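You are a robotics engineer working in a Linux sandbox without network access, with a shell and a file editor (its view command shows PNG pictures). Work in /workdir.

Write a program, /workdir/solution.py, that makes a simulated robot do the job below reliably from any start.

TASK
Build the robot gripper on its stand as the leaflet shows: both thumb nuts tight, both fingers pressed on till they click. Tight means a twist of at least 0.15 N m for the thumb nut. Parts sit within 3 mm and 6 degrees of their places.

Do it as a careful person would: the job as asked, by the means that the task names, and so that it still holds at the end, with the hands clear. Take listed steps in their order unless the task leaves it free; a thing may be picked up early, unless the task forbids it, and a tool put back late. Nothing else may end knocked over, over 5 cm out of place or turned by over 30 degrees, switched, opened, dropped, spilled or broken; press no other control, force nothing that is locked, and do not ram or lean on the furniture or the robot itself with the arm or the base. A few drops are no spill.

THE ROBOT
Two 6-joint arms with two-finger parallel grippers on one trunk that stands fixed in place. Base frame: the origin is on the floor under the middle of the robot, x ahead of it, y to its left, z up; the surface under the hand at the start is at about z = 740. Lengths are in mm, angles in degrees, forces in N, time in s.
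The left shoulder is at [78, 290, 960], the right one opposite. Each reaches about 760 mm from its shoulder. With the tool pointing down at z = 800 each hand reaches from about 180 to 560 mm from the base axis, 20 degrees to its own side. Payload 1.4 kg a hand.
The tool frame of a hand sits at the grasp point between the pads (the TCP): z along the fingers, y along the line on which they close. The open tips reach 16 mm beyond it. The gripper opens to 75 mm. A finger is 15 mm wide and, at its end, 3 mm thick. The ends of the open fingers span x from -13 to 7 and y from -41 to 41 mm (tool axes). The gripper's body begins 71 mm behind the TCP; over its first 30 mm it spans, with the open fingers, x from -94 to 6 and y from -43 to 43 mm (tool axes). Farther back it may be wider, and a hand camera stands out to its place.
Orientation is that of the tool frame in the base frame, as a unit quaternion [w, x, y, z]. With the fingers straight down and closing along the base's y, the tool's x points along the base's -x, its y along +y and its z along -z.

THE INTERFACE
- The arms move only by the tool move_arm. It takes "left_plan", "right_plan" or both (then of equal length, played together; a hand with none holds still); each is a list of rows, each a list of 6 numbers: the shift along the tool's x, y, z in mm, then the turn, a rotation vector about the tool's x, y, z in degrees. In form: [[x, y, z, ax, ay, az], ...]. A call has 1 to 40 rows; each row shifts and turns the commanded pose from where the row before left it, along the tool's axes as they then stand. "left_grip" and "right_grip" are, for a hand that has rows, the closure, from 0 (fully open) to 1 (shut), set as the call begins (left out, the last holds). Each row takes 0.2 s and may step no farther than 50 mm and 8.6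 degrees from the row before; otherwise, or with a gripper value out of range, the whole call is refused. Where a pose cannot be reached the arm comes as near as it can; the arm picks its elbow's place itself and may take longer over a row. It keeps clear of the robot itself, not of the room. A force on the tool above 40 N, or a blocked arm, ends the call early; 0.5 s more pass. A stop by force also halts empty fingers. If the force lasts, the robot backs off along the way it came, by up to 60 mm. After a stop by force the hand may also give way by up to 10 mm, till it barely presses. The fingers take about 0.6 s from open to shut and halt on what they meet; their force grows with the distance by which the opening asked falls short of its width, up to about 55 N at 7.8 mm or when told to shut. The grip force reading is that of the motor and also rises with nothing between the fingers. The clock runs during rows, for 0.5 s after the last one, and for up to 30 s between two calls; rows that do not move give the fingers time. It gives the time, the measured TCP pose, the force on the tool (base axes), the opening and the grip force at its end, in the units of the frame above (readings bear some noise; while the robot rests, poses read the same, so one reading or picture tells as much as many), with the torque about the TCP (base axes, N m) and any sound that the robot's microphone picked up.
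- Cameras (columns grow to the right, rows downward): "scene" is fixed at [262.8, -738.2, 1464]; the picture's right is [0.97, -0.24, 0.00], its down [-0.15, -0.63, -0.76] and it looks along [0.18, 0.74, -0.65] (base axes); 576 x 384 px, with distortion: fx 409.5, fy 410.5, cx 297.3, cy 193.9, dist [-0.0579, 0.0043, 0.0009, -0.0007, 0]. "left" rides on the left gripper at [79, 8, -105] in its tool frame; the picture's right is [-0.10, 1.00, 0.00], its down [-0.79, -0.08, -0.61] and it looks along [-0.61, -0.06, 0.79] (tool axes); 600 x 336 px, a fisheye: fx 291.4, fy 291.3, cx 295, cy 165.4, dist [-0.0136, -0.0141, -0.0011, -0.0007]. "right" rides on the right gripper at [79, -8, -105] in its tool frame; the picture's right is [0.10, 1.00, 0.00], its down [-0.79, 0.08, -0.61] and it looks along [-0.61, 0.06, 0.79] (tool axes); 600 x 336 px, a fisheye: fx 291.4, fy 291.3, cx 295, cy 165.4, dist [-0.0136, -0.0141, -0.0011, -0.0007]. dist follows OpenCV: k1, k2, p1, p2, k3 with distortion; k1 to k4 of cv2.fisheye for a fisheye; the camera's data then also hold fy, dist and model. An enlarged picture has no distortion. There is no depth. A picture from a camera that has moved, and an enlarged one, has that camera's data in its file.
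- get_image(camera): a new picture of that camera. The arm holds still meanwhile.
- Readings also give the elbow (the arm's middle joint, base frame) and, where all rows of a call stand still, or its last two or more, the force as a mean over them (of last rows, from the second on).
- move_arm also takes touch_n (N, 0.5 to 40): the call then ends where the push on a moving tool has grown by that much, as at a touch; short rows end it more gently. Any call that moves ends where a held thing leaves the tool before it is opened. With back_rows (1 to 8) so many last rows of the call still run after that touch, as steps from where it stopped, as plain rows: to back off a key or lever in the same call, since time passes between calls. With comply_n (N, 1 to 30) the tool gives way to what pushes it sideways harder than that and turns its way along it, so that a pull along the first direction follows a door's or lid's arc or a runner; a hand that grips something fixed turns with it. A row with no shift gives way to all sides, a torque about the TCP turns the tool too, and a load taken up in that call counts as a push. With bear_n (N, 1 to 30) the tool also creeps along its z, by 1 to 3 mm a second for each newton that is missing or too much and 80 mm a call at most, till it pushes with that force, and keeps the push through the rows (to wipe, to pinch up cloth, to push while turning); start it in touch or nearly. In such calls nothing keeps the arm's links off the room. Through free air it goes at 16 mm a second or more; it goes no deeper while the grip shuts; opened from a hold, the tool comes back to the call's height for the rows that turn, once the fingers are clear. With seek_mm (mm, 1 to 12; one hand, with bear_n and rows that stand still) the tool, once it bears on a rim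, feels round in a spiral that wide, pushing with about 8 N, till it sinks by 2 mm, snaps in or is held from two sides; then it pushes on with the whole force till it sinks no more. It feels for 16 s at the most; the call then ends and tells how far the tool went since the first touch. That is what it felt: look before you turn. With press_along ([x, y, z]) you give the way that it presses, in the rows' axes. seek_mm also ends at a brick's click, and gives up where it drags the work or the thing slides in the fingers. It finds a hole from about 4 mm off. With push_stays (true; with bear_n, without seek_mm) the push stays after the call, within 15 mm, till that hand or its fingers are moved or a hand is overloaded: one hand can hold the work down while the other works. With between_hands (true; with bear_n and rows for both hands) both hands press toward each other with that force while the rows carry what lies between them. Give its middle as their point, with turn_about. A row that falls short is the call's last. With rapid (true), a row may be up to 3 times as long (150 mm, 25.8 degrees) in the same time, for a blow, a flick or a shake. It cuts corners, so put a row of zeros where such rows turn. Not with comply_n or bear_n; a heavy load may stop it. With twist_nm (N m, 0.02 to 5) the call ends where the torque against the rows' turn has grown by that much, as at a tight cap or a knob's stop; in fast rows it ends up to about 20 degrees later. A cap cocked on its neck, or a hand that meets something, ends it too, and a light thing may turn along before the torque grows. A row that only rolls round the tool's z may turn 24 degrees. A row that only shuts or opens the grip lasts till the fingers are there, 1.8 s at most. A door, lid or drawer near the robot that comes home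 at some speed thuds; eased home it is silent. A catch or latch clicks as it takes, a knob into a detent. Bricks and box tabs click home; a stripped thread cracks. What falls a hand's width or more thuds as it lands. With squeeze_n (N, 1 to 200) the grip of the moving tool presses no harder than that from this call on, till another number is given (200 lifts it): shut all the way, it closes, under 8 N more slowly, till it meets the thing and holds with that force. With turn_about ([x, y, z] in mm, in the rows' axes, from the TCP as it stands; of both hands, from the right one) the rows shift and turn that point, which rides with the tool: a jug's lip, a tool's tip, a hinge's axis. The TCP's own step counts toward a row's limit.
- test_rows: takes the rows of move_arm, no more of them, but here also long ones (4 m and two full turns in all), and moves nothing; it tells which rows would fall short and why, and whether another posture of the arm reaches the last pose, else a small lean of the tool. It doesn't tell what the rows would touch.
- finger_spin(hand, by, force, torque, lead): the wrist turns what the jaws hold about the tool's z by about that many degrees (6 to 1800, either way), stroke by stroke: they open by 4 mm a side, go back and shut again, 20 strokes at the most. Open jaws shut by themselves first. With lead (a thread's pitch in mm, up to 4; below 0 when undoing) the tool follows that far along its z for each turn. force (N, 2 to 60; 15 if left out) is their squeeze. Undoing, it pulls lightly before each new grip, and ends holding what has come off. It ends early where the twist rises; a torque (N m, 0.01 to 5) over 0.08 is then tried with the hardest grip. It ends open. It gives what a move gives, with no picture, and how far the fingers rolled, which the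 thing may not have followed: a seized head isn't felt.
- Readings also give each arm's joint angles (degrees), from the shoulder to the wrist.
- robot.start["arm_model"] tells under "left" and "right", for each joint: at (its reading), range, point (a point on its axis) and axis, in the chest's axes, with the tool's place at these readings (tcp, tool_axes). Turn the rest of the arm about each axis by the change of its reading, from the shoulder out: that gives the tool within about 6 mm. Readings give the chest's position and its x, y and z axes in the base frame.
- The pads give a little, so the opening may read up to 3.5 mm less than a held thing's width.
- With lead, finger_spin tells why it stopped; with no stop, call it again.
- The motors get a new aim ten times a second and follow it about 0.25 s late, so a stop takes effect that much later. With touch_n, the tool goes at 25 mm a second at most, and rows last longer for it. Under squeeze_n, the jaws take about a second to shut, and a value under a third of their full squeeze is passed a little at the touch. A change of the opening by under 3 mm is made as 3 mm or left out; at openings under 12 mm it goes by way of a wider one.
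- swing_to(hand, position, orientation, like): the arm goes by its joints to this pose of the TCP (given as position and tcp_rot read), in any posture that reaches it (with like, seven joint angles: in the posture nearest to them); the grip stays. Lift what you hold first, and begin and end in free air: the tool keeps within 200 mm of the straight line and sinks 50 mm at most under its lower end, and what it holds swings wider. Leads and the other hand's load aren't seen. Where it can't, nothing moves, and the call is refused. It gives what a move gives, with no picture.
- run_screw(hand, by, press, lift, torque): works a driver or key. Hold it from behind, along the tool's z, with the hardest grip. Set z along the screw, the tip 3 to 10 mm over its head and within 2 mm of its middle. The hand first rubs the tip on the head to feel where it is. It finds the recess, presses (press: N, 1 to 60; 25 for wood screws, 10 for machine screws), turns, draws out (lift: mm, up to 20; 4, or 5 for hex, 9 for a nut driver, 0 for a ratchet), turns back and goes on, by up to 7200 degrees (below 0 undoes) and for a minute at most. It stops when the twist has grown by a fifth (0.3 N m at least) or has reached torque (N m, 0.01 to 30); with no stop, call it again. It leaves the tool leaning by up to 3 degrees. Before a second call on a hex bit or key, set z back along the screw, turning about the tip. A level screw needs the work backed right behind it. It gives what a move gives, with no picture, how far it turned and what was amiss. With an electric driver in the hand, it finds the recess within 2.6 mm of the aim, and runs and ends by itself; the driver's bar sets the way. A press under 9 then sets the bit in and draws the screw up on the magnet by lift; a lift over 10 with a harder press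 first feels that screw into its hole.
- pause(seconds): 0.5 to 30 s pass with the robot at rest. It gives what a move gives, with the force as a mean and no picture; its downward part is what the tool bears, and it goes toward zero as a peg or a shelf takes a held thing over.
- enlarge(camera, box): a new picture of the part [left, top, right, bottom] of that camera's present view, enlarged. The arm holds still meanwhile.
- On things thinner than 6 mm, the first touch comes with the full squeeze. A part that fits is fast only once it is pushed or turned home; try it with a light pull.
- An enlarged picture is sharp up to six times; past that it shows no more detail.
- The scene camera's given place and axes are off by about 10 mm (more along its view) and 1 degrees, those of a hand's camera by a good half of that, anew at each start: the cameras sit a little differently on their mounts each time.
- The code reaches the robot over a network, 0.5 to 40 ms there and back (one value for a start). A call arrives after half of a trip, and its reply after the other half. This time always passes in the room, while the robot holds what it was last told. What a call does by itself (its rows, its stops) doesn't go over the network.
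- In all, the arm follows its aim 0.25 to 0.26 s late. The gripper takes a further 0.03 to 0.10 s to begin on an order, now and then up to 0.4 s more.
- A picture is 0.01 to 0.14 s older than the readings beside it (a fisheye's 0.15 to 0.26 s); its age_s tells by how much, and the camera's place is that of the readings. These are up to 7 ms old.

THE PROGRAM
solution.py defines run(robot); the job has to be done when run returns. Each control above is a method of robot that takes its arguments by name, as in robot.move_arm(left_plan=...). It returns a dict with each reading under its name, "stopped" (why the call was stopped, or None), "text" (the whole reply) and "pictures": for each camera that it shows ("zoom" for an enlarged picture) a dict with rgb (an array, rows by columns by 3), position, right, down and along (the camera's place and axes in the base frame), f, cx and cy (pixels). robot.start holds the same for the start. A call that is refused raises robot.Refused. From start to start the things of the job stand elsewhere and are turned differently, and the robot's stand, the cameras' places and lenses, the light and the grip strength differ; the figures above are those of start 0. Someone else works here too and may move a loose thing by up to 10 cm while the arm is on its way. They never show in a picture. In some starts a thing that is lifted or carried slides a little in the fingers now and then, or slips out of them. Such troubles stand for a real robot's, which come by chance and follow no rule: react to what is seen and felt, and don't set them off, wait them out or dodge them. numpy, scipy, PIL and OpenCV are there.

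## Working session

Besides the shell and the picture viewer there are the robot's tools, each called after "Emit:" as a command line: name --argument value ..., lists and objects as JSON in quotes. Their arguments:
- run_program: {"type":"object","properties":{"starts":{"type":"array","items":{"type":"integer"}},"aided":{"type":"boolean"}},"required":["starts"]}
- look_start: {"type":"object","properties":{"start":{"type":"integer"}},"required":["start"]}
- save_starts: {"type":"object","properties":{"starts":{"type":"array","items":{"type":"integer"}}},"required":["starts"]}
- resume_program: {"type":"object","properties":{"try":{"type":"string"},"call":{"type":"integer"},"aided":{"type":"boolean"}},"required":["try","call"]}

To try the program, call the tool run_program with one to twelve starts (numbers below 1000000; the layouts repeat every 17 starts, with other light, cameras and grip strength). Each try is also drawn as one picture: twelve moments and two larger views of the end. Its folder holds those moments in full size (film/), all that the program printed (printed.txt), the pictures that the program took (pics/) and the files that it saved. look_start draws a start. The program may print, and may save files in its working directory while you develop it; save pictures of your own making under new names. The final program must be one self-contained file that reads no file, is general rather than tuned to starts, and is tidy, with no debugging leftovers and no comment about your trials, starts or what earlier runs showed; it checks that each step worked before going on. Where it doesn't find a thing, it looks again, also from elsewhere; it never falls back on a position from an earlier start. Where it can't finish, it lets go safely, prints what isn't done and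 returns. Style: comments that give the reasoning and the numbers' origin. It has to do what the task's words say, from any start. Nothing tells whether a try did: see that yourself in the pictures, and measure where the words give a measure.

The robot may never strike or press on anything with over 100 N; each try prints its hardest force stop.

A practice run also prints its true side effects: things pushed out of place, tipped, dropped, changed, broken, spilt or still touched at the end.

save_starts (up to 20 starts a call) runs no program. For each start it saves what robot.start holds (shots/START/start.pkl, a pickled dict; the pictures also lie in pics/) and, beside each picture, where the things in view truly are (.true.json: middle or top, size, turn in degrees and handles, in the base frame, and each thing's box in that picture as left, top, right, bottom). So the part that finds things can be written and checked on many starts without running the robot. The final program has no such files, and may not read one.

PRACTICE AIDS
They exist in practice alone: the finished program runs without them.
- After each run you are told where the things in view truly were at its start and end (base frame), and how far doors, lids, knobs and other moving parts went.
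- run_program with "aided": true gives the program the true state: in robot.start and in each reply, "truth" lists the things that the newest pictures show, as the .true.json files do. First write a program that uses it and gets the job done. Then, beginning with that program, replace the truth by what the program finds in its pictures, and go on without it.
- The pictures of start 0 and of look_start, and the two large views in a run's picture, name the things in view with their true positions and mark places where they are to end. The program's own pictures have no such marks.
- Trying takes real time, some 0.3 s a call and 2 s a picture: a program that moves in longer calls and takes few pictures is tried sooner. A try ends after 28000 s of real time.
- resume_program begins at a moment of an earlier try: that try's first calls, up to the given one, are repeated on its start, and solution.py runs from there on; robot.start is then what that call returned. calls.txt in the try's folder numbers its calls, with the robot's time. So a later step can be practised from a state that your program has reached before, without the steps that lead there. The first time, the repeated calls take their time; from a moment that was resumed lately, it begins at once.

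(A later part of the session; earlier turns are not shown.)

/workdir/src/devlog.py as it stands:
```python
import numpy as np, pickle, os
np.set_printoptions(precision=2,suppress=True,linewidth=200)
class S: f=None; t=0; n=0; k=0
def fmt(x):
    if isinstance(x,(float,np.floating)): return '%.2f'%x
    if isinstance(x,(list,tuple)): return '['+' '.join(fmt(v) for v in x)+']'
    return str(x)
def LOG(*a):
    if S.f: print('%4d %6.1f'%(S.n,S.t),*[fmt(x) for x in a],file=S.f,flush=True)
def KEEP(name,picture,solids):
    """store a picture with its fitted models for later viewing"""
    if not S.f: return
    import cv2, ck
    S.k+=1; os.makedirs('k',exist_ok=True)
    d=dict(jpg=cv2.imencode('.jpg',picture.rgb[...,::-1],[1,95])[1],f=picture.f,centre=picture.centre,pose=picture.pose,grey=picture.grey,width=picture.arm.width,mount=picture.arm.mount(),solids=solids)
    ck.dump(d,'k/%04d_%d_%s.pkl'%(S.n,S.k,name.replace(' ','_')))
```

```bash
cd /workdir && ls -la && wc -l src/*.py dev/*.py && cat dev/cfg.json && cat solution.py && cat dev/devrun.py dev/wrap.py dev/rs.sh
```

```text
total 40
drwxr-xr-x  9 agent agent 4096 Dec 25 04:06 .
drwxr-xr-x 22 root  root  4096 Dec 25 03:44 ..
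drwxr-xr-x  3 agent agent 4096 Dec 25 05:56 dev
drwxr-xr-x  2 agent agent 4096 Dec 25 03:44 pics
drwxr-xr-x 46 agent agent 4096 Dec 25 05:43 runs
drwxr-xr-x 19 agent agent 4096 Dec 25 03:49 shots
-rw-r--r--  1 agent agent   80 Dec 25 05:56 solution.py
drwxr-xr-x  3 agent agent 4096 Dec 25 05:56 src
drwxr-xr-x  3 agent agent 4096 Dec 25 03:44 start0
drwxr-xr-x  2 agent agent 4096 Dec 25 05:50 tmp
   274 src/a_geom.py
   204 src/b_fit.py
   107 src/c_chain.py
   170 src/d_shapes.py
    16 src/devlog.py
   244 src/e_arm.py
   208 src/f_space.py
   182 src/g_look.py
   281 src/h_find.py
   258 src/i_grasp.py
   358 src/j_work.py
    66 dev/calan.py
    42 dev/calan2.py
    20 dev/calan3.py
    27 dev/calan4.py
    27 dev/calan5.py
    40 dev/calan6.py
    18 dev/calan7.py
    15 dev/chk.py
    24 dev/ck.py
     3 dev/cu.py
    28 dev/dettest.py
    21 dev/devrun.py
    88 dev/lib0.py
    32 dev/lib1.py
    15 dev/mont.py
    20 dev/plantest.py
    83 dev/pm.py
    22 dev/rackfit.py
    18 dev/sv.py
    30 dev/tints.py
    50 dev/viz.py
    18 dev/wrap.py
  3009 total
{"resume":"/workdir/runs/016_start25/ck_found.pkl","until":3}
import sys; sys.path[:0]=['/workdir/src','/workdir/dev']
from devrun import run
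from wrap import *
from j_work import *
import json
def run(robot):
    cfg=json.load(open('/workdir/dev/cfg.json'))
    r=Counted(robot)
    if cfg.get('resume'):
        S.n,c=ck.load(cfg['resume'],r)
        c.__class__=Fitter
        for k,v in dict(placed={},shunned=[]).items(): c.__dict__.setdefault(k,v)
        c.placed={STEPS[k] if isinstance(k,int) else k:v for k,v in c.placed.items()}
        for a in c.arms: a.__dict__.setdefault('fixed',False); a.__dict__.setdefault('span',0)
    else:
        c=Fitter(r)
        for a in c.arms: a.find_aim()
        c.find_all(); checkpoint(c,'found')
    try:
        for k,step in enumerate(STEPS[:cfg['until']]):
            if step not in c.placed:
                c.do_step(step); checkpoint(c,str(k+1))
    except Exception: LOG(traceback.format_exc())
import sys,time,json,traceback; sys.path[:0]=['/workdir/src','/workdir/dev']
from devlog import *
import ck
class Counted:
    """counts the calls and keeps the robot's time for the log"""
    def __init__(s,r,n=0): s.r=r; s.start=r.start; s.Refused=r.Refused; S.n=n; S.f=open('log.txt','w'); s.truth=r.start.get('truth')
    def __getattr__(s,name):
        f=getattr(s.r,name)
        def g(**k):
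            S.n+=1
            out=f(**k); S.t=out.get('t',S.t)
            if out.get('truth'): s.truth=out['truth']
            if out.get('stopped'): LOG('STOP',name,out['stopped'])
            if 'ound' in out.get('text','') and name!='enlarge': LOG('TEXT',[l for l in out['text'].split('\n') if 'ound' in l])
            return out
        return g
def checkpoint(c,name):
    ck.dump((S.n,c),'ck_%s.pkl'%name,c.robot); LOG('checkpoint',name,'cpu',time.process_time())
# usage: rs.sh run ckname until  -> sets cfg, prints the call number
cd /workdir; echo "{\"resume\":\"/workdir/runs/$1/ck_$2.pkl\",\"until\":$3}" > dev/cfg.json; grep "checkpoint $2 " runs/$1/log.txt
```

```bash
cd /workdir && cat src/j_work.py
```

```text
from i_grasp import *


# ----------------------------------------------------------------------------------------------
# Taking parts up and setting them down.
# ----------------------------------------------------------------------------------------------

SQUEEZE = 35  # N: holds the heaviest part at any lean, and is far from crushing any


class Handler(Planner):
    def __init__(self, robot):
        super().__init__(robot)
        self.shunned = []

    def locate(self, arm, thing, W, reach, spread):
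        """A close picture of a part that lies near W: its pose by that picture, and how likely that is."""
        model = thing.model
        picture = arm.picture(apply(W, model.middle), model.radius + reach + 6)
        hiders, back = self.hiders(picture, [thing]), inv(picture.pose)
        middle = apply(back @ W, model.middle)
        change, _ = best_shift(picture, [(model, back @ W)], reach * picture.f / middle[2], hiders, coarse=4)
        slid = on_plane(picture, picture.pixels(apply(change, middle)), apply(W, model.middle)[2])
        W, result = settle(picture, model, shift(*slid - apply(W, model.middle)) @ W, hiders, spread, (14, 7, 3))
        KEEP('locate ' + thing.kind.name, picture, [(model, back @ W)] + hiders)  # dev
        return W, result.share * likeness(picture, model, back @ W, hiders)[0]

    def fetch(self, thing, h, site):
        """Take a part up. Tells whether that worked; if not, what is known of the table is up to date."""
        arm, hold, width = site.arm, site.holds.tools[h], site.holds.widths[h]
        part, tool, opening = site.choice(h)
        hold = inv(thing.pose) @ part @ hold
        self.travel(arm, arm.chain.joints(tool @ shift(0, 0, -STANDOFF)), opening, rest=2)
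        known = list(self.things)
        self.review(arm.picture(thing.middle(), 150), ANY_WAY, [thing])
        W, likely = self.locate(arm, thing, thing.pose, 10, [4, 4, 2, 0.7, 0.7, 5])
        LOG(' hover', likely, delta_of(inv(thing.pose) @ W))  # dev
        if likely < 0.25:
            self.lose(thing)
            return False
        if any(t not in known and self.hand_gap(tool, opening, [thing], floor=False) < 2 for t in self.things):
            return False
        # The picture gives the part against the hand, so the arm is corrected rather than the table's height.
        arm.chain = arm.chain.moved(shift(0, 0, thing.middle()[2] - apply(W, thing.model.middle)[2]))
        thing.pose = self.level(thing, W)
        hold = self.nearest_turn(thing.kind, inv(thing.pose) @ tool, hold) @ hold
        if not arm.glide(thing.pose @ hold, 16, rest=2):
            raise Halt("the %s hand met something" % arm.side)
        for _ in range(2):
            W, likely = self.locate(arm, thing, thing.pose, 5, [2, 2, 1, 0.5, 0.5, 3])
            goal = self.level(thing, W) @ hold
            goal = self.level(thing, W) @ self.nearest_turn(thing.kind, inv(self.level(thing, W)) @ arm.tool(), hold) @ hold
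            miss = delta_of(inv(arm.tool()) @ goal)
            LOG(' at grip', likely, miss)  # dev
            if likely < 0.2:
                self.retreat(arm, thing)
                self.lose(thing)
                return False
            thing.pose = self.level(thing, W)
            if (np.abs(miss) < [2, 1.3, 2, 4, 6, 4]).all():
                break
            arm.glide(goal, rest=2)
        arm.wait(6, opening=0, squeeze_n=SQUEEZE)
        LOG(' shut', arm.width, width, arm.reply[arm.side + '_grasp_force'])  # dev
        if abs(arm.width - width + 1.2) > 3.5:
            arm.wait(2, opening)
            self.retreat(arm, thing)
            self.shunned.append((arm, site.holds.tools[h]))
            return False
        # The jaws have centred the part and squared it with their faces.
        G = inv(arm.tool()) @ thing.pose
        G = pose(turn(np.degrees(np.cross(G[:3, :3] @ hold[:3, 1], Y)))) @ G
        arm.held, arm.span = (thing, shift(0, -apply(G, apply(hold, PINCH))[1], 0) @ G), width
        arm.glide(shift(0, 0, 28) @ arm.tool(), 9, rest=2)
        arm.forget_fix()
        return self.weigh_up(arm)

    def level(self, thing, W):
        """A measured pose, with the height and the lean that the part is known to have."""
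        level = pose(rot_z(heading(W @ inv(thing.pose)))) @ thing.pose
        return shift(*(apply(W, thing.model.middle) - apply(level, thing.model.middle)) * [1, 1, 0]) @ level

    def nearest_turn(self, kind, A, B):
        """Of the turns that leave a part as it is, the one that brings B nearest to A."""
        M = A[:2, :3] @ B[:2, :3].T
        angle = np.degrees(np.arctan2(M[1, 0] - M[0, 1], M[0, 0] + M[1, 1]))
        return pose(rot_z(angle - wrap(angle, kind.period) if kind.period else angle))

    def weigh_up(self, arm):
        """Measure how a part sits in the jaws. It can have slid along them and swung about their axis."""
        thing, G = arm.held
        if arm.width < arm.span - 5:
            return self.dropped(arm)
        model = thing.model
        picture = arm.picture(apply(arm.tool() @ G, model.middle), model.radius + 14)
        hiders, eye = self.hiders(picture, [thing]), inv(arm.mount())
        best = 0.0, G
        for swings, reach in (((0,), 3), (range(-40, 41, 8), 12)):
            slid = []
            for swing in swings:
                T = eye @ about(PINCH, [0, 0, 0, 0, swing, 0]) @ G
                change, score = best_shift(picture, [(model, T)], reach * picture.f / 140, hiders, coarse=4)
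                moved = inv(eye)[:3, :3] @ (apply(change @ T, model.middle) - apply(T, model.middle))
                slid.append((score, shift(*moved * [1, 0, 1]) @ inv(eye) @ T))
            for _, guess in sorted(slid, key=lambda s: -s[0])[:3]:
                result = fit([(picture, model, hiders)], lambda v: [eye @ about(PINCH, v) @ guess], [3, 0.8, 3, 2, 4, 2])
                found = about(PINCH, result.values) @ guess
                best = max(best, (result.share * likeness(picture, model, eye @ found, hiders)[0], found), key=lambda b: b[0])
            if best[0] > 0.4:
                break
        LOG(' in hand', best[0], delta_of(shift(*-PINCH) @ best[1] @ inv(G) @ shift(*PINCH)), arm.width)  # dev
        KEEP('hand ' + thing.kind.name, picture, [(model, eye @ best[1])] + hiders)  # dev
        if best[0] > 0.2:
            arm.held = thing, best[1]
        return True

    def dropped(self, arm):
        """A part has left the jaws: it has to be found again."""
        thing, G = arm.held
        thing.pose, arm.held = arm.tool() @ G, None
        LOG('DROPPED', thing)  # dev
        self.lose(thing)
        return False

    def lose(self, thing):
        """Look for a part that is not where it was, from there outward."""
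        self.things = [t for t in self.things if t is not thing]
        self.last_seen = thing.middle()

    def retreat(self, arm, thing=None):
        """Draw an open hand away, upward or backward, whichever leaves more air."""
        start, ways = arm.tool(), []
        for share in (0.0, 0.5, 1.0):
            way = unit(share * -start[:3, 2] + (1 - share) * Z)
            for length in (60, 40, 20):
                line = [shift(*way * s) @ start for s in np.linspace(0, length, 6)[1:]]
                if arm.margin(arm.chain.joints(line[-1])) > 1:
                    gaps = [self.hand_gap(T, arm.width) for T in line]
                    ways.append((min(min(gaps), 5) + 0.05 * gaps[-1], line[-1]))
                    break
        if ways:
            arm.glide(max(ways, key=lambda w: w[0])[1], 14, rest=1)

    def set_down(self, arm, part, opening):
        """Put the part in hand on the table and let go."""
        thing, G = arm.held
        tool = part @ inv(G)
        tool = shift(0, 0, max(0.0, self.table + 1 - apply(tool, hand_corners(opening))[:, 2].min())) @ tool
        self.travel(arm, arm.chain.joints(shift(0, 0, 28) @ tool), rest=0)
        # 1.5 mm more than the arm's model asks for makes sure that it touches; the arm gives way.
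        arm.glide(shift(0, 0, -1.5) @ tool, 9, free=False)
        arm.wait(2, opening)
        arm.held, thing.pose, thing.likely = None, part, 1.0
        self.retreat(arm)


# ----------------------------------------------------------------------------------------------
# Fitting parts. The hand's own camera and the other hand's watch the part and its seat from two
# sides, which takes the arm's errors out and gives the depth that one camera lacks.
# ----------------------------------------------------------------------------------------------

GATE = 3.0  # a part is lined up this high over its rim


class Fitter(Handler):
    def assembly(self, skip=()):
        return [t for t in self.things if (t.built or t is self.stand) and t not in skip]

    def post_watcher(self, arm, tools, part):
        """Put the other hand where its camera sees a part at its rim, across the working camera's view."""
        watcher, (thing, G) = self.other(arm), arm.held
        foot = thing.model.skin()[thing.model.skin()[:, 2] < 10]
        marks = apply(part, foot[self.random.choice(len(foot), 40)])
        focus, busy = marks.mean(0), [arm.chain.joints(T) for T in tools]
        q, eyes = self.viewpoints(watcher, focus, (200, 380), (15, 50), aside=(-20, 20), above=(4, 22), count=6000)
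        stays = apply(inv(watcher.camera()), focus)
        if abs(stays[0]) < 0.5 * stays[2] and 0 < stays[1] < 0.45 * stays[2]:
            q, eyes = np.vstack([q, watcher.joints()]), np.vstack([eyes, watcher.camera()[:3, 3]])
        across = unit(focus - eyes) @ unit(focus - (tools[0] @ arm.mount())[:3, 3])
        costs = 5 * across ** 2 + norm(focus - eyes) / 150 + 0.3 * self.effort(watcher, q)
        solids = [(hand_model(round(arm.width)), tools[0])] + [(t.model, t.pose) for t in self.standing()
                                                                if norm(t.middle() - focus) < 150]
        balls = arm_balls(arm, busy[0])[np.r_[2:9, -2, -1]]

        def hidden(eye):
            rays = marks - eye
            share = np.clip(((balls[:, None, :3] - eye) * rays).sum(-1) / (rays * rays).sum(-1), 0, 1)
            lost = (norm(eye + share[..., None] * rays - balls[:, None, :3]) < balls[:, 3:]).any(0)
            for model, T in solids:
                lost |= model.hit(apply(inv(T), eye), rays @ T[:3, :3])[0] < 0.99
            return lost.mean()

        picks = [k for k in np.argsort(costs)[:700] if min(self.arms_gap(watcher, q[k], b) for b in busy) > 45][:150]
        costs = np.array([costs[k] + 6 * hidden(eyes[k]) for k in picks])
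        found = self.go_first(watcher, q[picks], costs)
        LOG(' watcher', found, len(q), len(picks), norm(focus - watcher.camera()[:3, 3]), hidden(watcher.camera()[:3, 3]), unit(focus - watcher.camera()[:3, 3]) @ unit(focus - (tools[0] @ arm.mount())[:3, 3]))  # dev
        return [watcher] if found else []

    def observe(self, arms, thing, step, slip=1.0):
        """Fit the assembly and a part to a picture from each of the arms. This corrects the arms for
        the time being, the part's pose (in the jaws, if it is held), and that of the part it goes on.
        slip scales how far the part may have moved. Tells how well the part's edges matched."""
        holder = self.holder(thing)
        where = lambda: holder.tool() @ holder.held[1] if holder else thing.pose
        mate = self.placed[step.on] if step.on and step.on.kind is not MOTOR else None
        rim = apply(step.seat(self), [0, 0, step.rim])
        reach = np.vstack([apply(where(), thing.model.corners), rim - 15, rim + 15])
        centre = (reach.min(0) + reach.max(0)) / 2
        pictures = [arm.picture(centre, norm(reach - centre).max() + 12) for arm in arms]
        for picture in pictures:
            if not picture.arm.fixed:
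                back = inv(picture.pose)
                solids = [(t.model, back @ t.pose) for t in self.assembly([thing])]
                change, _ = best_shift(picture, solids, 7 * picture.f / norm(apply(back, centre)),
                                       self.hiders(picture, self.assembly([thing])), coarse=4)
                picture.arm.chain = picture.arm.chain.moved(shift(*centre - apply(picture.pose @ change @ back, centre)))
                picture.pose = picture.arm.camera()
        terms, owners = [], []
        for k, picture in enumerate(pictures):
            for t in [thing] + self.assembly([thing]):
                terms.append((picture, t.model, self.hiders(picture, [t])))
                owners.append((k, t))
        spread = [([0.7] * 3 + [0.1] * 3) if arm.fixed else ([2.5] * 3 + [0.4] * 3) for arm in arms]
        spread += [slip * np.array([1.5, 0.5, 1.5, 1, 2, 1] if holder else [1, 1, 1, 2, 2, 2])]
        spread += [[1, 1, 0.4, 1.2, 1.2, 1.5]] if mate else []
        tool, n = holder and holder.tool(), len(arms)

        def changes(v):
            fixes = [about(centre, six) for six in v.reshape(-1, 6)[:n]]
            if holder:
                grip = about(PINCH, v[6 * n:]) @ holder.held[1]
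                moved = {thing: fixes[arms.index(holder)] @ tool @ grip}
            else:
                grip, moved = None, {thing: about(thing.middle(), v[6 * n:]) @ thing.pose}
            if mate:
                moved[mate] = about(rim, v[-6:]) @ mate.pose
            return fixes, grip, moved

        def places(v):
            fixes, _, moved = changes(v)
            backs = [inv(fix @ picture.pose) for fix, picture in zip(fixes, pictures)]
            return [backs[k] @ moved.get(t, t.pose) for k, t in owners]

        result = fit(terms, places, np.concatenate(spread), (16, 8, 3), 6.0)
        fixes, grip, moved = changes(result.values)
        for k, picture in enumerate(pictures): KEEP('observe ' + thing.kind.name, picture, [(t.model, T) for (j, t), T in zip(owners, places(result.values)) if j == k] + self.hiders(picture, self.assembly() + [thing]))  # dev
        for arm, fix in zip(arms, fixes):
            arm.chain, arm.fixed = arm.chain.moved(fix), True
        for t, W in moved.items():
            t.pose = W
        if holder:
            holder.held = thing, grip
        LOG('  observe', ['%s:%d/%.2f' % (t.kind.name[:4] if t.kind else 'stand', c, s) for (_, t), c, s in zip(owners, result.counts, result.shares) if c > 15], result.values.round(1))  # dev
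        own = [(count, share) for (_, t), count, share in zip(owners, result.counts, result.shares) if t is thing]
        return sum(c * s for c, s in own) / max(1, sum(c for c, _ in own))

    def offset(self, thing, step):
        """The seat, turned as the part is, and the part's miss: shift of its foot and turn, in base axes."""
        holder = self.holder(thing)
        W, seat = holder.tool() @ holder.held[1] if holder else thing.pose, step.seat(self)
        seat = seat @ self.nearest_turn(thing.kind, inv(seat) @ W, np.eye(4))
        return seat, np.r_[W[:3, 3] - seat[:3, 3], turn_of(W[:3, :3] @ seat[:3, :3].T)]

    def line_up(self, arm, cameras, step):
        """Bring the part in hand to the gate. From there it is dipped in by the shoulder alone, as other
        joints would first have to cross their dead bands; the gate lies where that arc begins."""
        thing = arm.held[0]
        length = max(np.abs(thing.model.corners[:, :2]).max(), 1)
        tolerance = np.array([0.4 * step.play] * 2 + [1.2] + [min(1.0, 35 / length)] * 2
                             + [np.degrees(0.4 * step.play / length) if thing.kind.period else 30])
        for attempt in range(7):
            if attempt in (1, 2, 4) and looked < attempt - 1 or attempt == 1:
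                self.observe(cameras, thing, step)
                looked = attempt
            seat, miss = self.offset(thing, step)
            point = seat[:3, 3] + miss[:3]
            arc = arm.chain.jacobian(arm.joints(), point)[:3, 1]
            up = unit(seat[:3, 2])
            miss[:3] -= step.rim * up + arc / arc[2] * np.clip(miss[2] - step.rim, GATE - 0.7, GATE + 1.5)
            LOG('  gate', miss)  # dev
            if attempt and (np.abs(miss) < 1.5 * tolerance).all():
                break
            if attempt == 0 or norm(miss[:3]) > 4 or norm(miss[3:]) > 4:
                arm.glide(about(point, -miss + [0, 0, 1.0, 0, 0, 0]) @ arm.tool(), 12, rest=2)
            elif not arm.nudge(point, -miss, tolerance):
                break
            self.check_hold(arm)

    def check_hold(self, arm):
        if arm.width < arm.span - 5:
            self.dropped(arm)
            raise Halt("a part slipped from the %s hand" % arm.side)

    def dip(self, arm, step, height):
        """Lower the part in hand from the gate to a height over its seat. Gives the height that it reached."""
        thing = arm.held[0]
        seat, miss = self.offset(thing, step)
        q, path = arm.joints(), []
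        if miss[2] > step.rim:
            fall = arm.chain.jacobian(q, seat[:3, 3] + miss[:3])[2, 1]
            path = list(q + np.outer([0.4, 0.7, 1], [0, (step.rim - 2 - miss[2]) / fall, 0, 0, 0, 0]))
        goal = seat @ shift(0, 0, height) @ inv(arm.held[1])
        start = arm.chain.tool(path[-1]) if path else arm.tool()
        arm.follow(np.vstack(path + [arm.straight(goal, start)]), free=False)
        self.check_hold(arm)
        LOG('  dip to', height, self.offset(thing, step)[1], arm.force)  # dev
        return self.offset(thing, step)[1][2]

    def fit_part(self, arm, step, part, opening):
        """Put the part in hand into its seat, let go, and see whether it sits."""
        thing, G = arm.held
        over = lambda height: shift(0, 0, height) @ part @ inv(arm.held[1])
        cameras = [arm] + self.post_watcher(arm, [over(step.rim + GATE), over(step.clear + 30)], shift(0, 0, step.rim + GATE) @ part)
        self.travel(arm, arm.chain.joints(over(step.clear + 6)), rest=2)
        self.check_hold(arm)
        if self.observe([arm], thing, step, 1.5) < 0.3:
            self.weigh_up(arm)
        for attempt in range(6):
            self.line_up(arm, cameras, step)
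            drop = step.drop(inv(arm.held[1]), arm.span)
            trial = max(drop - 2, step.rim - 10)
            height = self.dip(arm, step, trial)
            if height < trial + 3.5 and trial > drop - 2:
                height = self.dip(arm, step, drop - 2)
            self.observe(cameras, thing, step)
            height = self.offset(thing, step)[1][2]
            LOG(' down', self.offset(thing, step)[1])  # dev
            if height < max(drop + 1.5, step.rim - 4):
                break
            arm.glide(shift(0, 0, step.rim + GATE + 2 - height) @ arm.tool(), 6)
        else:
            raise Halt("the %s won't go in" % thing.kind.name)
        arm.relax()
        arm.wait(2, opening)
        seat, miss = self.offset(thing, step)
        arm.held, thing.pose = None, shift(*miss[:2], 0) @ seat
        self.retreat(arm)
        self.observe(cameras, thing, step, 1.5)
        seat, miss = self.offset(thing, step)
        LOG('SEATED', thing.kind.name, miss)  # dev
        thing.built, self.placed[step] = True, thing
        thing.pose = shift(*miss[:2], 0) @ seat @ pose(rot_z(miss[5]))
        for hand in self.arms:
            hand.forget_fix()

    def do_step(self, step):
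        for _ in range(12):
            holder = next((arm for arm in self.arms if arm.held), None)
            thing = holder.held[0] if holder else min(self.loose(step.kind), key=lambda t: norm(t.middle() - step.seat(self)[:3, 3]))
            h, site = self.plan(thing, step, self.shunned)
            part, _, opening = site.choice(h)
            if not holder:
                if not self.fetch(thing, h, site):
                    raise Halt("fetch failed")
            elif site.step:
                return self.fit_part(holder, step, part, opening)
            else:
                self.set_down(holder, part, opening)
```

```bash
cd /workdir && cat src/a_geom.py src/b_fit.py
```

```text
import cv2
import numpy as np
from scipy.spatial import ConvexHull
from scipy.spatial.transform import Rotation

cv2.setNumThreads(1)
from devlog import LOG, KEEP  # dev


# ----------------------------------------------------------------------------------------------
# Poses: 4 x 4 matrices, in mm. Small changes are six numbers: a shift (mm) and a turn (degrees).
# ----------------------------------------------------------------------------------------------

def turn(vector):
    """Rotation matrix of a rotation vector in degrees."""
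    return cv2.Rodrigues(np.radians(np.asarray(vector, float)))[0]


def turn_of(matrix):
    """Rotation vector in degrees of a rotation matrix."""
    m = matrix
    v = np.array([m[2, 1] - m[1, 2], m[0, 2] - m[2, 0], m[1, 0] - m[0, 1]]) / 2
    sin, cos = np.sqrt(v @ v), (m[0, 0] + m[1, 1] + m[2, 2] - 1) / 2
    if cos < -0.9:
        return Rotation.from_matrix(m[:3, :3]).as_rotvec(degrees=True)
    return np.degrees(v * (np.arctan2(sin, cos) / sin if sin > 1e-9 else 1.0))


def rot_x(degrees):
    return turn([degrees, 0, 0])


def rot_y(degrees):
    return turn([0, degrees, 0])


def rot_z(degrees):
    return turn([0, 0, degrees])


def pose(rotation=None, place=(0, 0, 0)):
    out = np.eye(4)
    if rotation is not None:
        out[:3, :3] = rotation
    out[:3, 3] = place
    return out


def shift(x=0.0, y=0.0, z=0.0):
    return pose(None, (x, y, z))


def inv(T):
    return pose(T[:3, :3].T, -T[:3, :3].T @ T[:3, 3])


def delta(six):
    return pose(turn(six[3:6]), six[:3])


def about(point, six):
    """A small change whose turn is about a point."""
    R = turn(six[3:6])
    return pose(R, point + six[:3] - R @ point)


def delta_of(T):
    return np.concatenate([T[:3, 3], turn_of(T)])


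def apply(T, points):
    return np.asarray(points, float) @ T[:3, :3].T + T[:3, 3]


def norm(v):
    return np.sqrt(np.sum(np.square(v), axis=-1))


def unit(v):
    return v / np.maximum(norm(v), 1e-12)[..., None]


def wrap(degrees, period=360.0):
    return (degrees + period / 2) % period - period / 2


def heading(T):
    """Direction of a frame's x axis in the ground plane, in degrees."""
    return np.degrees(np.arctan2(T[1, 0], T[0, 0]))


def lean(T):
    """Angle of a frame's z axis from the upright, in degrees."""
    return np.degrees(np.arccos(np.clip(T[2, 2], -1, 1)))


# ----------------------------------------------------------------------------------------------
# Solid models: unions of convex pieces, less convex holes.
# ----------------------------------------------------------------------------------------------

EDGE_STEP = 0.7  # mm between the points that stand for an edge


class Hull:
    """A convex piece given by its corners."""

    def __init__(self, corners, tint=None, drawn=True):
        self.corners, self.tint, self.drawn = np.array(corners, float), tint, drawn
        self.hull = ConvexHull(self.corners)
        planes = self.hull.equations
        self.planes = planes[np.unique(planes.round(5), axis=0, return_index=True)[1]]

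    def depth(self, points):
        """How far points lie outside (below 0: inside)."""
        return (points @ self.planes[:, :3].T + self.planes[:, 3]).max(-1)

    def span(self, eye, rays):
        """Where the lines eye + t * ray enter and leave the piece."""
        slope = self.planes[:, :3] @ rays.T
        slope[np.abs(slope) < 1e-12] = 1e-12
        t = -(self.planes[:, :3] @ eye + self.planes[:, 3])[:, None] / slope
        return np.where(slope < 0, t, -1e9).max(0), np.where(slope > 0, t, 1e9).min(0)

    def edges(self):
        hull = self.hull
        for i, face in enumerate(hull.simplices):
            for k, j in enumerate(hull.neighbors[i]):
                if j > i and hull.equations[i, :3] @ hull.equations[j, :3] < 0.98:
                    a, b = self.corners[np.delete(face, k)]
                    n = max(1, int(norm(b - a) / EDGE_STEP))
                    yield a + np.outer((np.arange(n) + 0.5) / n, b - a), np.tile(unit(b - a), (n, 1))

    def outline(self, eye):
        return []

    def skin(self, step):
        for a, b, c in self.corners[self.hull.simplices]:
            n = int(max(norm(b - a), norm(c - a), norm(c - b)) / step) + 1
            i, j = np.array([(i, j) for i in range(n + 1) for j in range(n + 1 - i)]).T[:, :, None] / n
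            yield a + i * (b - a) + j * (c - a)


class Rod:
    """An upright cylinder, or a cone's stump where a top radius is given."""

    def __init__(self, x, y, radius, z0, z1, tint=None, top=None, drawn=True):
        self.xy, self.z0, self.z1, self.tint, self.drawn = np.array([x, y], float), z0, z1, tint, drawn
        self.r0, self.r1 = radius, radius if top is None else top
        self.corners = np.vstack([self.ring(self.r0, z0, 12)[0], self.ring(self.r1, z1, 12)[0]])

    def ring(self, radius, z, n):
        a = np.arange(n) * 2 * np.pi / n
        return (np.c_[self.xy + radius * np.c_[np.cos(a), np.sin(a)], np.full(n, z)],
                np.c_[-np.sin(a), np.cos(a), np.zeros(n)])

    def radius(self, z):
        return self.r0 + (self.r1 - self.r0) * (z - self.z0) / (self.z1 - self.z0)

    def depth(self, points):
        z = points[..., 2]
        return np.maximum(norm(points[..., :2] - self.xy) - self.radius(z), np.maximum(self.z0 - z, z - self.z1))

    def span(self, eye, rays):
        e, flat = eye[:2] - self.xy, rays[:, :2]
        a = np.maximum((flat * flat).sum(1), 1e-12)
        mid = -(flat @ e) / a
        square = mid * mid - (e @ e - min(self.r0, self.r1) ** 2) / a
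        half = np.where(square > 0, np.sqrt(np.abs(square)), -1.0)
        dz = np.where(np.abs(rays[:, 2]) < 1e-12, 1e-12, rays[:, 2])
        ta, tb = (self.z0 - eye[2]) / dz, (self.z1 - eye[2]) / dz
        return np.maximum(mid - half, np.minimum(ta, tb)), np.minimum(mid + half, np.maximum(ta, tb))

    def edges(self):
        for radius, z in ((self.r0, self.z0), (self.r1, self.z1)):
            yield self.ring(radius, z, 4 * max(3, int(np.pi * radius / EDGE_STEP / 2)))

    def outline(self, eye):
        """The two lines along which the line of sight grazes the side."""
        e = eye[:2] - self.xy
        far = norm(e)
        if far <= self.r0 or self.r0 != self.r1:
            return []
        n = max(1, int((self.z1 - self.z0) / EDGE_STEP))
        z = self.z0 + (np.arange(n) + 0.5) * (self.z1 - self.z0) / n
        angles = np.arctan2(e[1], e[0]) + np.array([-1, 1]) * np.arccos(self.r0 / far)
        return [(np.c_[np.tile(self.xy + self.r0 * np.array([np.cos(a), np.sin(a)]), (n, 1)), z],
                 np.tile([0.0, 0.0, 1.0], (n, 1))) for a in angles]

    def skin(self, step):
        for z in np.linspace(self.z0, self.z1, int((self.z1 - self.z0) / step) + 2):
            for radius in np.arange(self.radius(z), 0, -step)[:None if z in (self.z0, self.z1) else 1]:
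                yield self.ring(radius, z, int(2 * np.pi * radius / step) + 3)[0]


def block(x, y, z, tint=None, taper=0.0, drawn=True):
    """A box over the three ranges (one number: plus and minus that); taper draws its top face in."""
    (x0, x1), (y0, y1) = [(-r, r) if np.isscalar(r) else r for r in (x, y)]
    return Hull([(a, b, h) for h, d in ((z[0], 0.0), (z[1], taper))
                 for a in (x0 + d, x1 - d) for b in (y0 + d, y1 - d)], tint, drawn)


class Model:
    """The shape of a thing, with the creases and outlines that a picture would show."""

    def __init__(self, pieces, holes=()):
        self.pieces, self.holes = list(pieces), list(holes)
        self.corners = np.vstack([p.corners for p in self.pieces])
        self.low, self.high = self.corners.min(0), self.corners.max(0)
        self.middle = (self.low + self.high) / 2
        self.radius = norm(self.corners - self.middle).max()
        self.cuts = [[h for h in self.holes if (h.corners.min(0) < p.corners.max(0)).all()
                      and (h.corners.max(0) > p.corners.min(0)).all()] for p in self.pieces]
        self._creases = self._skin = None

    def depth(self, points):
        return np.min([piece.depth(points) for piece in self.pieces], 0)

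    def skin(self):
        """Points all over the surface, no more than about 3 mm apart."""
        if self._skin is None:
            points = np.vstack([p for piece in self.pieces for p in piece.skin(2.0)])
            points = points[self.depth(points) > -0.5]
            for hole in self.holes:
                points = points[hole.depth(points) > 0.01]
            outward = np.argsort(-norm(points - self.middle))
            self._skin = points[outward][np.unique(np.floor(points[outward] / 2.5), axis=0, return_index=True)[1]]
        return self._skin

    def piece_at(self, points):
        """Index of the piece that holds each point, or -1."""
        index = np.full(points.shape[:-1], -1)
        for i, piece in enumerate(self.pieces):
            index[piece.depth(points) < 0] = i
        for hole in self.holes:
            index[hole.depth(points) < 0] = -1
        return index

    def creases(self):
        """Points and directions of the pieces' edges, less those buried or lying in a plain face."""
        if self._creases is None:
            found = [e for p in self.pieces + self.holes if p.drawn for e in p.edges()]
            points, along = (np.vstack(v) for v in zip(*found))
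            side = unit(np.cross(along, [0.31, 0.57, 0.76]))
            angle = np.arange(16)[:, None, None] * np.pi / 8 + 0.01
            ring = self.piece_at(points + 0.1 * (np.cos(angle) * side + np.sin(angle) * np.cross(along, side)))
            filled = (ring >= 0).sum(0)
            names = [p.tint for p in self.pieces]
            tint = np.array([names.index(n) for n in names])[ring]
            mixed = np.where(ring >= 0, tint, -1).max(0) != np.where(ring >= 0, tint, 999).min(0)
            keep = (filled > 0) & (filled < 16) & ((filled != 8) | mixed)
            self._creases = points[keep], along[keep]
        return self._creases

    def lines(self, eye):
        found = [self.creases()] + [o for p in self.pieces if p.drawn for o in p.outline(eye)]
        return (np.vstack(v) for v in zip(*found))

    def hit(self, eye, rays):
        """For lines eye + t * ray: t at the first solid met (inf: none), and that piece's index."""
        first, which = np.full(len(rays), np.inf), np.full(len(rays), -1)
        to = self.middle - eye
        near = np.flatnonzero((rays @ to) ** 2 > (to @ to - self.radius ** 2) * (rays * rays).sum(1))
        if len(near):
            rays, best, index = rays[near], first[near], which[near]
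            gaps = {id(h): h.span(eye, rays) for h in self.holes}
            for i, (piece, cuts) in enumerate(zip(self.pieces, self.cuts)):
                enter, leave = piece.span(eye, rays)
                for hole in cuts + cuts[:-1]:
                    a, b = gaps[id(hole)]
                    enter = np.where((a <= enter) & (b > enter), b, enter)
                met = (leave > enter + 1e-4) & (enter < best) & (leave > 0)
                best[met], index[met] = enter[met], i
            first[near], which[near] = best, index
        return first, which
from a_geom import *
from functools import cached_property


# ----------------------------------------------------------------------------------------------
# Pictures, and the fitting of models to their edges.
# ----------------------------------------------------------------------------------------------

# Brightness, strength of colour and hue (degrees) against the table's grey: the ranges that take in
# about nine tenths of the pixels of each material, in light and in shade.
ANY = (-999, 999)
TINTS = {"orange": (ANY, (0.5, 9), (-20, 12)), "brass": (ANY, (0.6, 9), (12, 30)), "wood": (ANY, (0.3, 1.7), (4, 24)),
         "green": (ANY, (0.3, 9), (28, 140)), "blue": (ANY, (0.4, 9), (155, 205)), "navy": (ANY, (0.4, 9), (155, 205)),
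         "black": ((-9, -0.7), (0, 0.9), ANY), "steel": ((-1.6, 9), (0, 0.5), ANY), "slate": ((-1.8, 0), (0, 0.25), ANY),
         "cream": ((-1, 9), (0, 0.35), ANY), "bright": ((-1.2, 9), (0, 0.35), ANY), "white": ((0.25, 9), (0, 0.35), ANY),
         "table": ((-0.75, 0.22), (0, 0.2), ANY)}


class Picture:
    """An enlarged picture, which is a plain pinhole view. Its frame: x right, y down, z along."""

    def __init__(self, data):
        self.rgb = np.asarray(data["rgb"])
        self.f, self.centre = float(data["f"]), np.array([data["cx"], data["cy"]], float)
        self.size = np.array(self.rgb.shape[1::-1])
        self.told = camera_pose(data)
        self.grey = None  # the bare table's colour, as this camera shows it

    def pixels(self, points):
        return self.f * points[..., :2] / np.maximum(points[..., 2:], 1.0) + self.centre

    def rays(self, pixels):
        flat = (np.asarray(pixels, float) - self.centre) / self.f
        return np.concatenate([flat, np.ones(flat.shape[:-1] + (1,))], -1)

    def holds(self, pixels, margin=3):
        return ((pixels >= margin) & (pixels < self.size - 1 - margin)).all(-1)

    @cached_property
    def slopes(self):
        """Colour gradients, in units of the picture's grain. A logarithm evens out light and shade."""
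        image = self.rgb.astype(np.float32)
        image = cv2.GaussianBlur(np.log(image + 0.35 * image.mean() + 4), (0, 0), 0.9)
        dx, dy = cv2.Scharr(image, -1, 1, 0) / 32, cv2.Scharr(image, -1, 0, 1) / 32
        grain = max(float(np.median(np.sqrt((dx * dx + dy * dy).sum(-1)))), 0.004)
        return dx / grain, dy / grain

    @cached_property
    def logs(self):
        """Logarithms of brightness, of red over blue, and of green over both."""
        logs = np.log(cv2.GaussianBlur(self.rgb.astype(np.float32), (0, 0), 1.0) + 6)
        return logs @ np.array([[1, 1, 1], [3, 0, -3], [-1.5, 3, -1.5]], np.float32).T / 3

    @cached_property
    def tints(self):
        """For each tint, the pixels that could have it."""
        light, red, green = np.moveaxis(self.logs - self.grey.astype(np.float32), -1, 0)
        values = light, np.hypot(red, green), (np.degrees(np.arctan2(green, red)) + 90) % 360 - 90
        return {name: np.all([(v >= low) & (v <= high) for v, (low, high) in zip(values, ranges)], 0)
                for name, ranges in TINTS.items()}


def camera_pose(data):
    axes = np.array([data["right"], data["down"], data["along"]], float).T
    return pose(Rotation.from_matrix(axes).as_matrix(), data["position"])


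def sample(image, pixels):
    pixels = pixels.astype(np.float32)
    return cv2.remap(image, pixels[..., 0], pixels[..., 1], cv2.INTER_LINEAR, borderMode=cv2.BORDER_CONSTANT)


def visible_edges(picture, model, T, others=(), spacing=5.0):
    """A model's edge points that the picture shows, about spacing pixels apart, with their normals
    in the picture. T is the model's pose in the camera; others are (model, pose) that may hide it."""
    eye = inv(T)[:3, 3]
    points, along = model.lines(eye)
    seen = apply(T, points)
    pixels = picture.pixels(seen)
    tangent = picture.pixels(seen + EDGE_STEP * along @ T[:3, :3].T) - pixels
    length = norm(tangent)
    marks = np.floor(np.cumsum(np.minimum(length, spacing)) / spacing + 1e-6)
    keep = np.flatnonzero((np.diff(marks, prepend=0) > 0) & picture.holds(pixels) & (seen[:, 2] > 20))
    reach = 1 - 0.4 / norm(seen[keep])
    clear = model.hit(eye, points[keep] - eye)[0] > reach
    for other, where in others:
        back = inv(where)
        clear &= other.hit(back[:3, 3], seen[keep] @ back[:3, :3].T)[0] > reach
    keep = keep[clear]
    return points[keep], unit(tangent[keep])[:, ::-1] * [1, -1]


def edge_profiles(picture, pixels, normals, reach):
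    """Edge strength across each model edge, from -reach to reach pixels."""
    steps = np.arange(-reach - 1, reach + 2)
    tangents = normals[:, ::-1] * [-1, 1]
    line = pixels[:, None] + steps[:, None] * normals[:, None]
    dx, dy = (sum(sample(g, line + s * tangents[:, None]) for s in (-1.7, 0, 1.7)) / 3 for g in picture.slopes)
    nx, ny = (normals[:, i, None, None].astype(np.float32) for i in (0, 1))
    across, slant = norm(dx * nx + dy * ny), norm(dx * ny - dy * nx)
    return across, slant


def edge_marks(picture, pixels, normals, reach):
    """Candidate edges across each model edge: offsets in pixels, and a belief from 0 to 1."""
    across, slant = edge_profiles(picture, pixels, normals, reach)
    before, here, after = across[:, :-2], across[:, 1:-1], across[:, 2:]
    peak = (here > before) & (here >= after)
    offset = np.arange(-reach, reach + 1) + 0.5 * (after - before) / np.maximum(2 * here - before - after, 1e-6) * peak
    strength = np.maximum(here - 2.2 * slant[:, 1:-1] - 1.0, 0)
    belief = peak * strength / (strength + 3.0)
    best = np.argsort(-belief, 1)[:, :6]
    return np.take_along_axis(offset, best, 1), np.take_along_axis(belief, best, 1)


class Fit:
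    """What fit() found: parameters, their covariance, and per term the count of visible edge points
    and the share of them that lie on an edge of the picture."""

    def __init__(self, values, covariance, counts, shares):
        self.values, self.covariance, self.counts, self.shares = values, covariance, counts, shares
        self.spread = np.sqrt(np.diag(covariance))
        self.share = float(np.dot(counts, shares) / max(1, sum(counts)))


def fit(terms, places, spread, reaches=(14, 7, 3), spacing=5.0):
    """Fit parameters so that model edges fall on picture edges.

    terms: (picture, model, what may hide it) each; places(values) gives each term's pose in its
    camera. spread: how far each parameter is expected to lie from zero. Each edge point is drawn to
    all picture edges within its reach by a weight that narrows step by step, so that a wrong
    neighbour does not hold it."""
    spread = np.asarray(spread, float)
    values, prior = np.zeros(len(spread)), np.diag(spread ** -2.0)
    edges, moved = None, 0.0
    for reach in reaches:
        now = places(values)
        if edges is None or moved > 5:
            edges, moved = [visible_edges(*term[:2], T, term[2], spacing) for term, T in zip(terms, now)], 0.0
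        counts = [len(points) for points, _ in edges]
        if not any(counts):
            return Fit(values, np.diag(spread ** 2), counts, [0.0] * len(terms))
        nudged = np.array([places(values + 1e-3 * e) for e in np.eye(len(values))])
        rows, marks = [], []
        for k, ((picture, _, _), (points, normals)) in enumerate(zip(terms, edges)):
            if len(points):
                pixels = picture.pixels(apply(now[k], points))
                others = picture.pixels(np.swapaxes(nudged[:, k, :3, :3] @ points.T + nudged[:, k, :3, 3:], 1, 2))
                rows.append(((others - pixels) * normals).sum(-1).T / 1e-3)
                marks.append(edge_marks(picture, pixels, normals, reach))
        rows, (offsets, beliefs) = np.vstack(rows), (np.vstack(v) for v in zip(*marks))
        step = np.zeros(len(values))
        for width in np.repeat(np.geomspace(reach / 2, max(0.7, reach / 6), 4), 3):
            weight = beliefs * np.exp(-0.5 * ((offsets - (rows @ step)[:, None]) / width) ** 2)
            total = weight.sum(1)
            aim = (weight * offsets).sum(1) / np.maximum(total, 1e-9)
            # Neighbouring points err alike, so each counts as a tenth of a measurement.
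            trust = 0.1 * total / (total + 0.15) / width ** 2
            information = rows.T @ (rows * trust[:, None]) + prior
            step = np.linalg.solve(information, rows.T @ (trust * aim) - prior @ values)
        values, moved = values + step, moved + np.abs(rows @ step).max()
    on_edge = np.minimum(1.5 * (beliefs * np.exp(-0.5 * ((offsets - (rows @ step)[:, None]) / 1.2) ** 2)).max(1), 1)
    shares = [float(s.mean()) if len(s) else 0.0 for s in np.split(on_edge, np.cumsum(counts)[:-1])]
    return Fit(values, np.linalg.inv(information), counts, shares)


def best_shift(picture, solids, reach, others=(), coarse=3):
    """Slide the edges of (model, pose in the camera) pairs over the picture by up to reach pixels.
    Gives the turn about the camera that brings them to the best match, and that match from 0 to 1."""
    edges = [visible_edges(picture, model, T, [s for s in (*solids, *others) if s[1] is not T], 7.0) for model, T in solids]
    points = np.vstack([apply(T, points) for (points, _), (_, T) in zip(edges, solids)])
    normals = np.vstack([normals for _, normals in edges])
    if len(points) < 8:
        return np.eye(4), 0.0
    maps = direction_maps(picture, coarse)
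    r = int(reach / coarse) + 1
    padded = np.pad(maps, ((0, 0), (r, r), (r, r)))
    cells = np.minimum((picture.pixels(points) / coarse).astype(int), np.array(maps.shape[:0:-1]) - 1)
    bins = np.round(np.arctan2(normals[:, 1], normals[:, 0]) / np.pi * len(maps)).astype(int) % len(maps)
    total = np.zeros((2 * r + 1, 2 * r + 1), np.float32)
    for (u, v), b in zip(cells, bins):
        total += padded[b, v:v + 2 * r + 1, u:u + 2 * r + 1]
    v, u = np.unravel_index(total.argmax(), total.shape)
    middle = points.mean(0)
    a, b = unit(middle), unit(picture.rays(picture.pixels(middle) + coarse * np.array([u - r, v - r])))
    return pose(turn(np.degrees(np.cross(a, b)))), float(total.max() / len(points))


def direction_maps(picture, coarse, count=12):
    """For each of count directions, a shrunk map of where the picture has edges that face that way."""
    cache = picture.__dict__.setdefault("_maps", {})
    if coarse not in cache:
        dx, dy = picture.slopes
        xx, yy, xy = (cv2.blur((a * b).sum(-1), (3, 3)) for a, b in ((dx, dx), (dy, dy), (dx, dy)))
        strength = np.maximum(np.sqrt(np.hypot(xx - yy, 2 * xy)) - 2.0, 0)
        strength /= strength + 3.0
        angle = np.arctan2(2 * xy, xx - yy) / 2
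        maps = []
        for k in range(count):
            one = strength * np.maximum(np.cos(2 * (angle - k * np.pi / count)), 0) ** 6
            one = cv2.dilate(one, np.ones((coarse, coarse), np.uint8))[coarse // 2::coarse, coarse // 2::coarse]
            maps.append(cv2.GaussianBlur(one, (0, 0), 0.6))
        cache[coarse] = np.array(maps)
    return cache[coarse]
```

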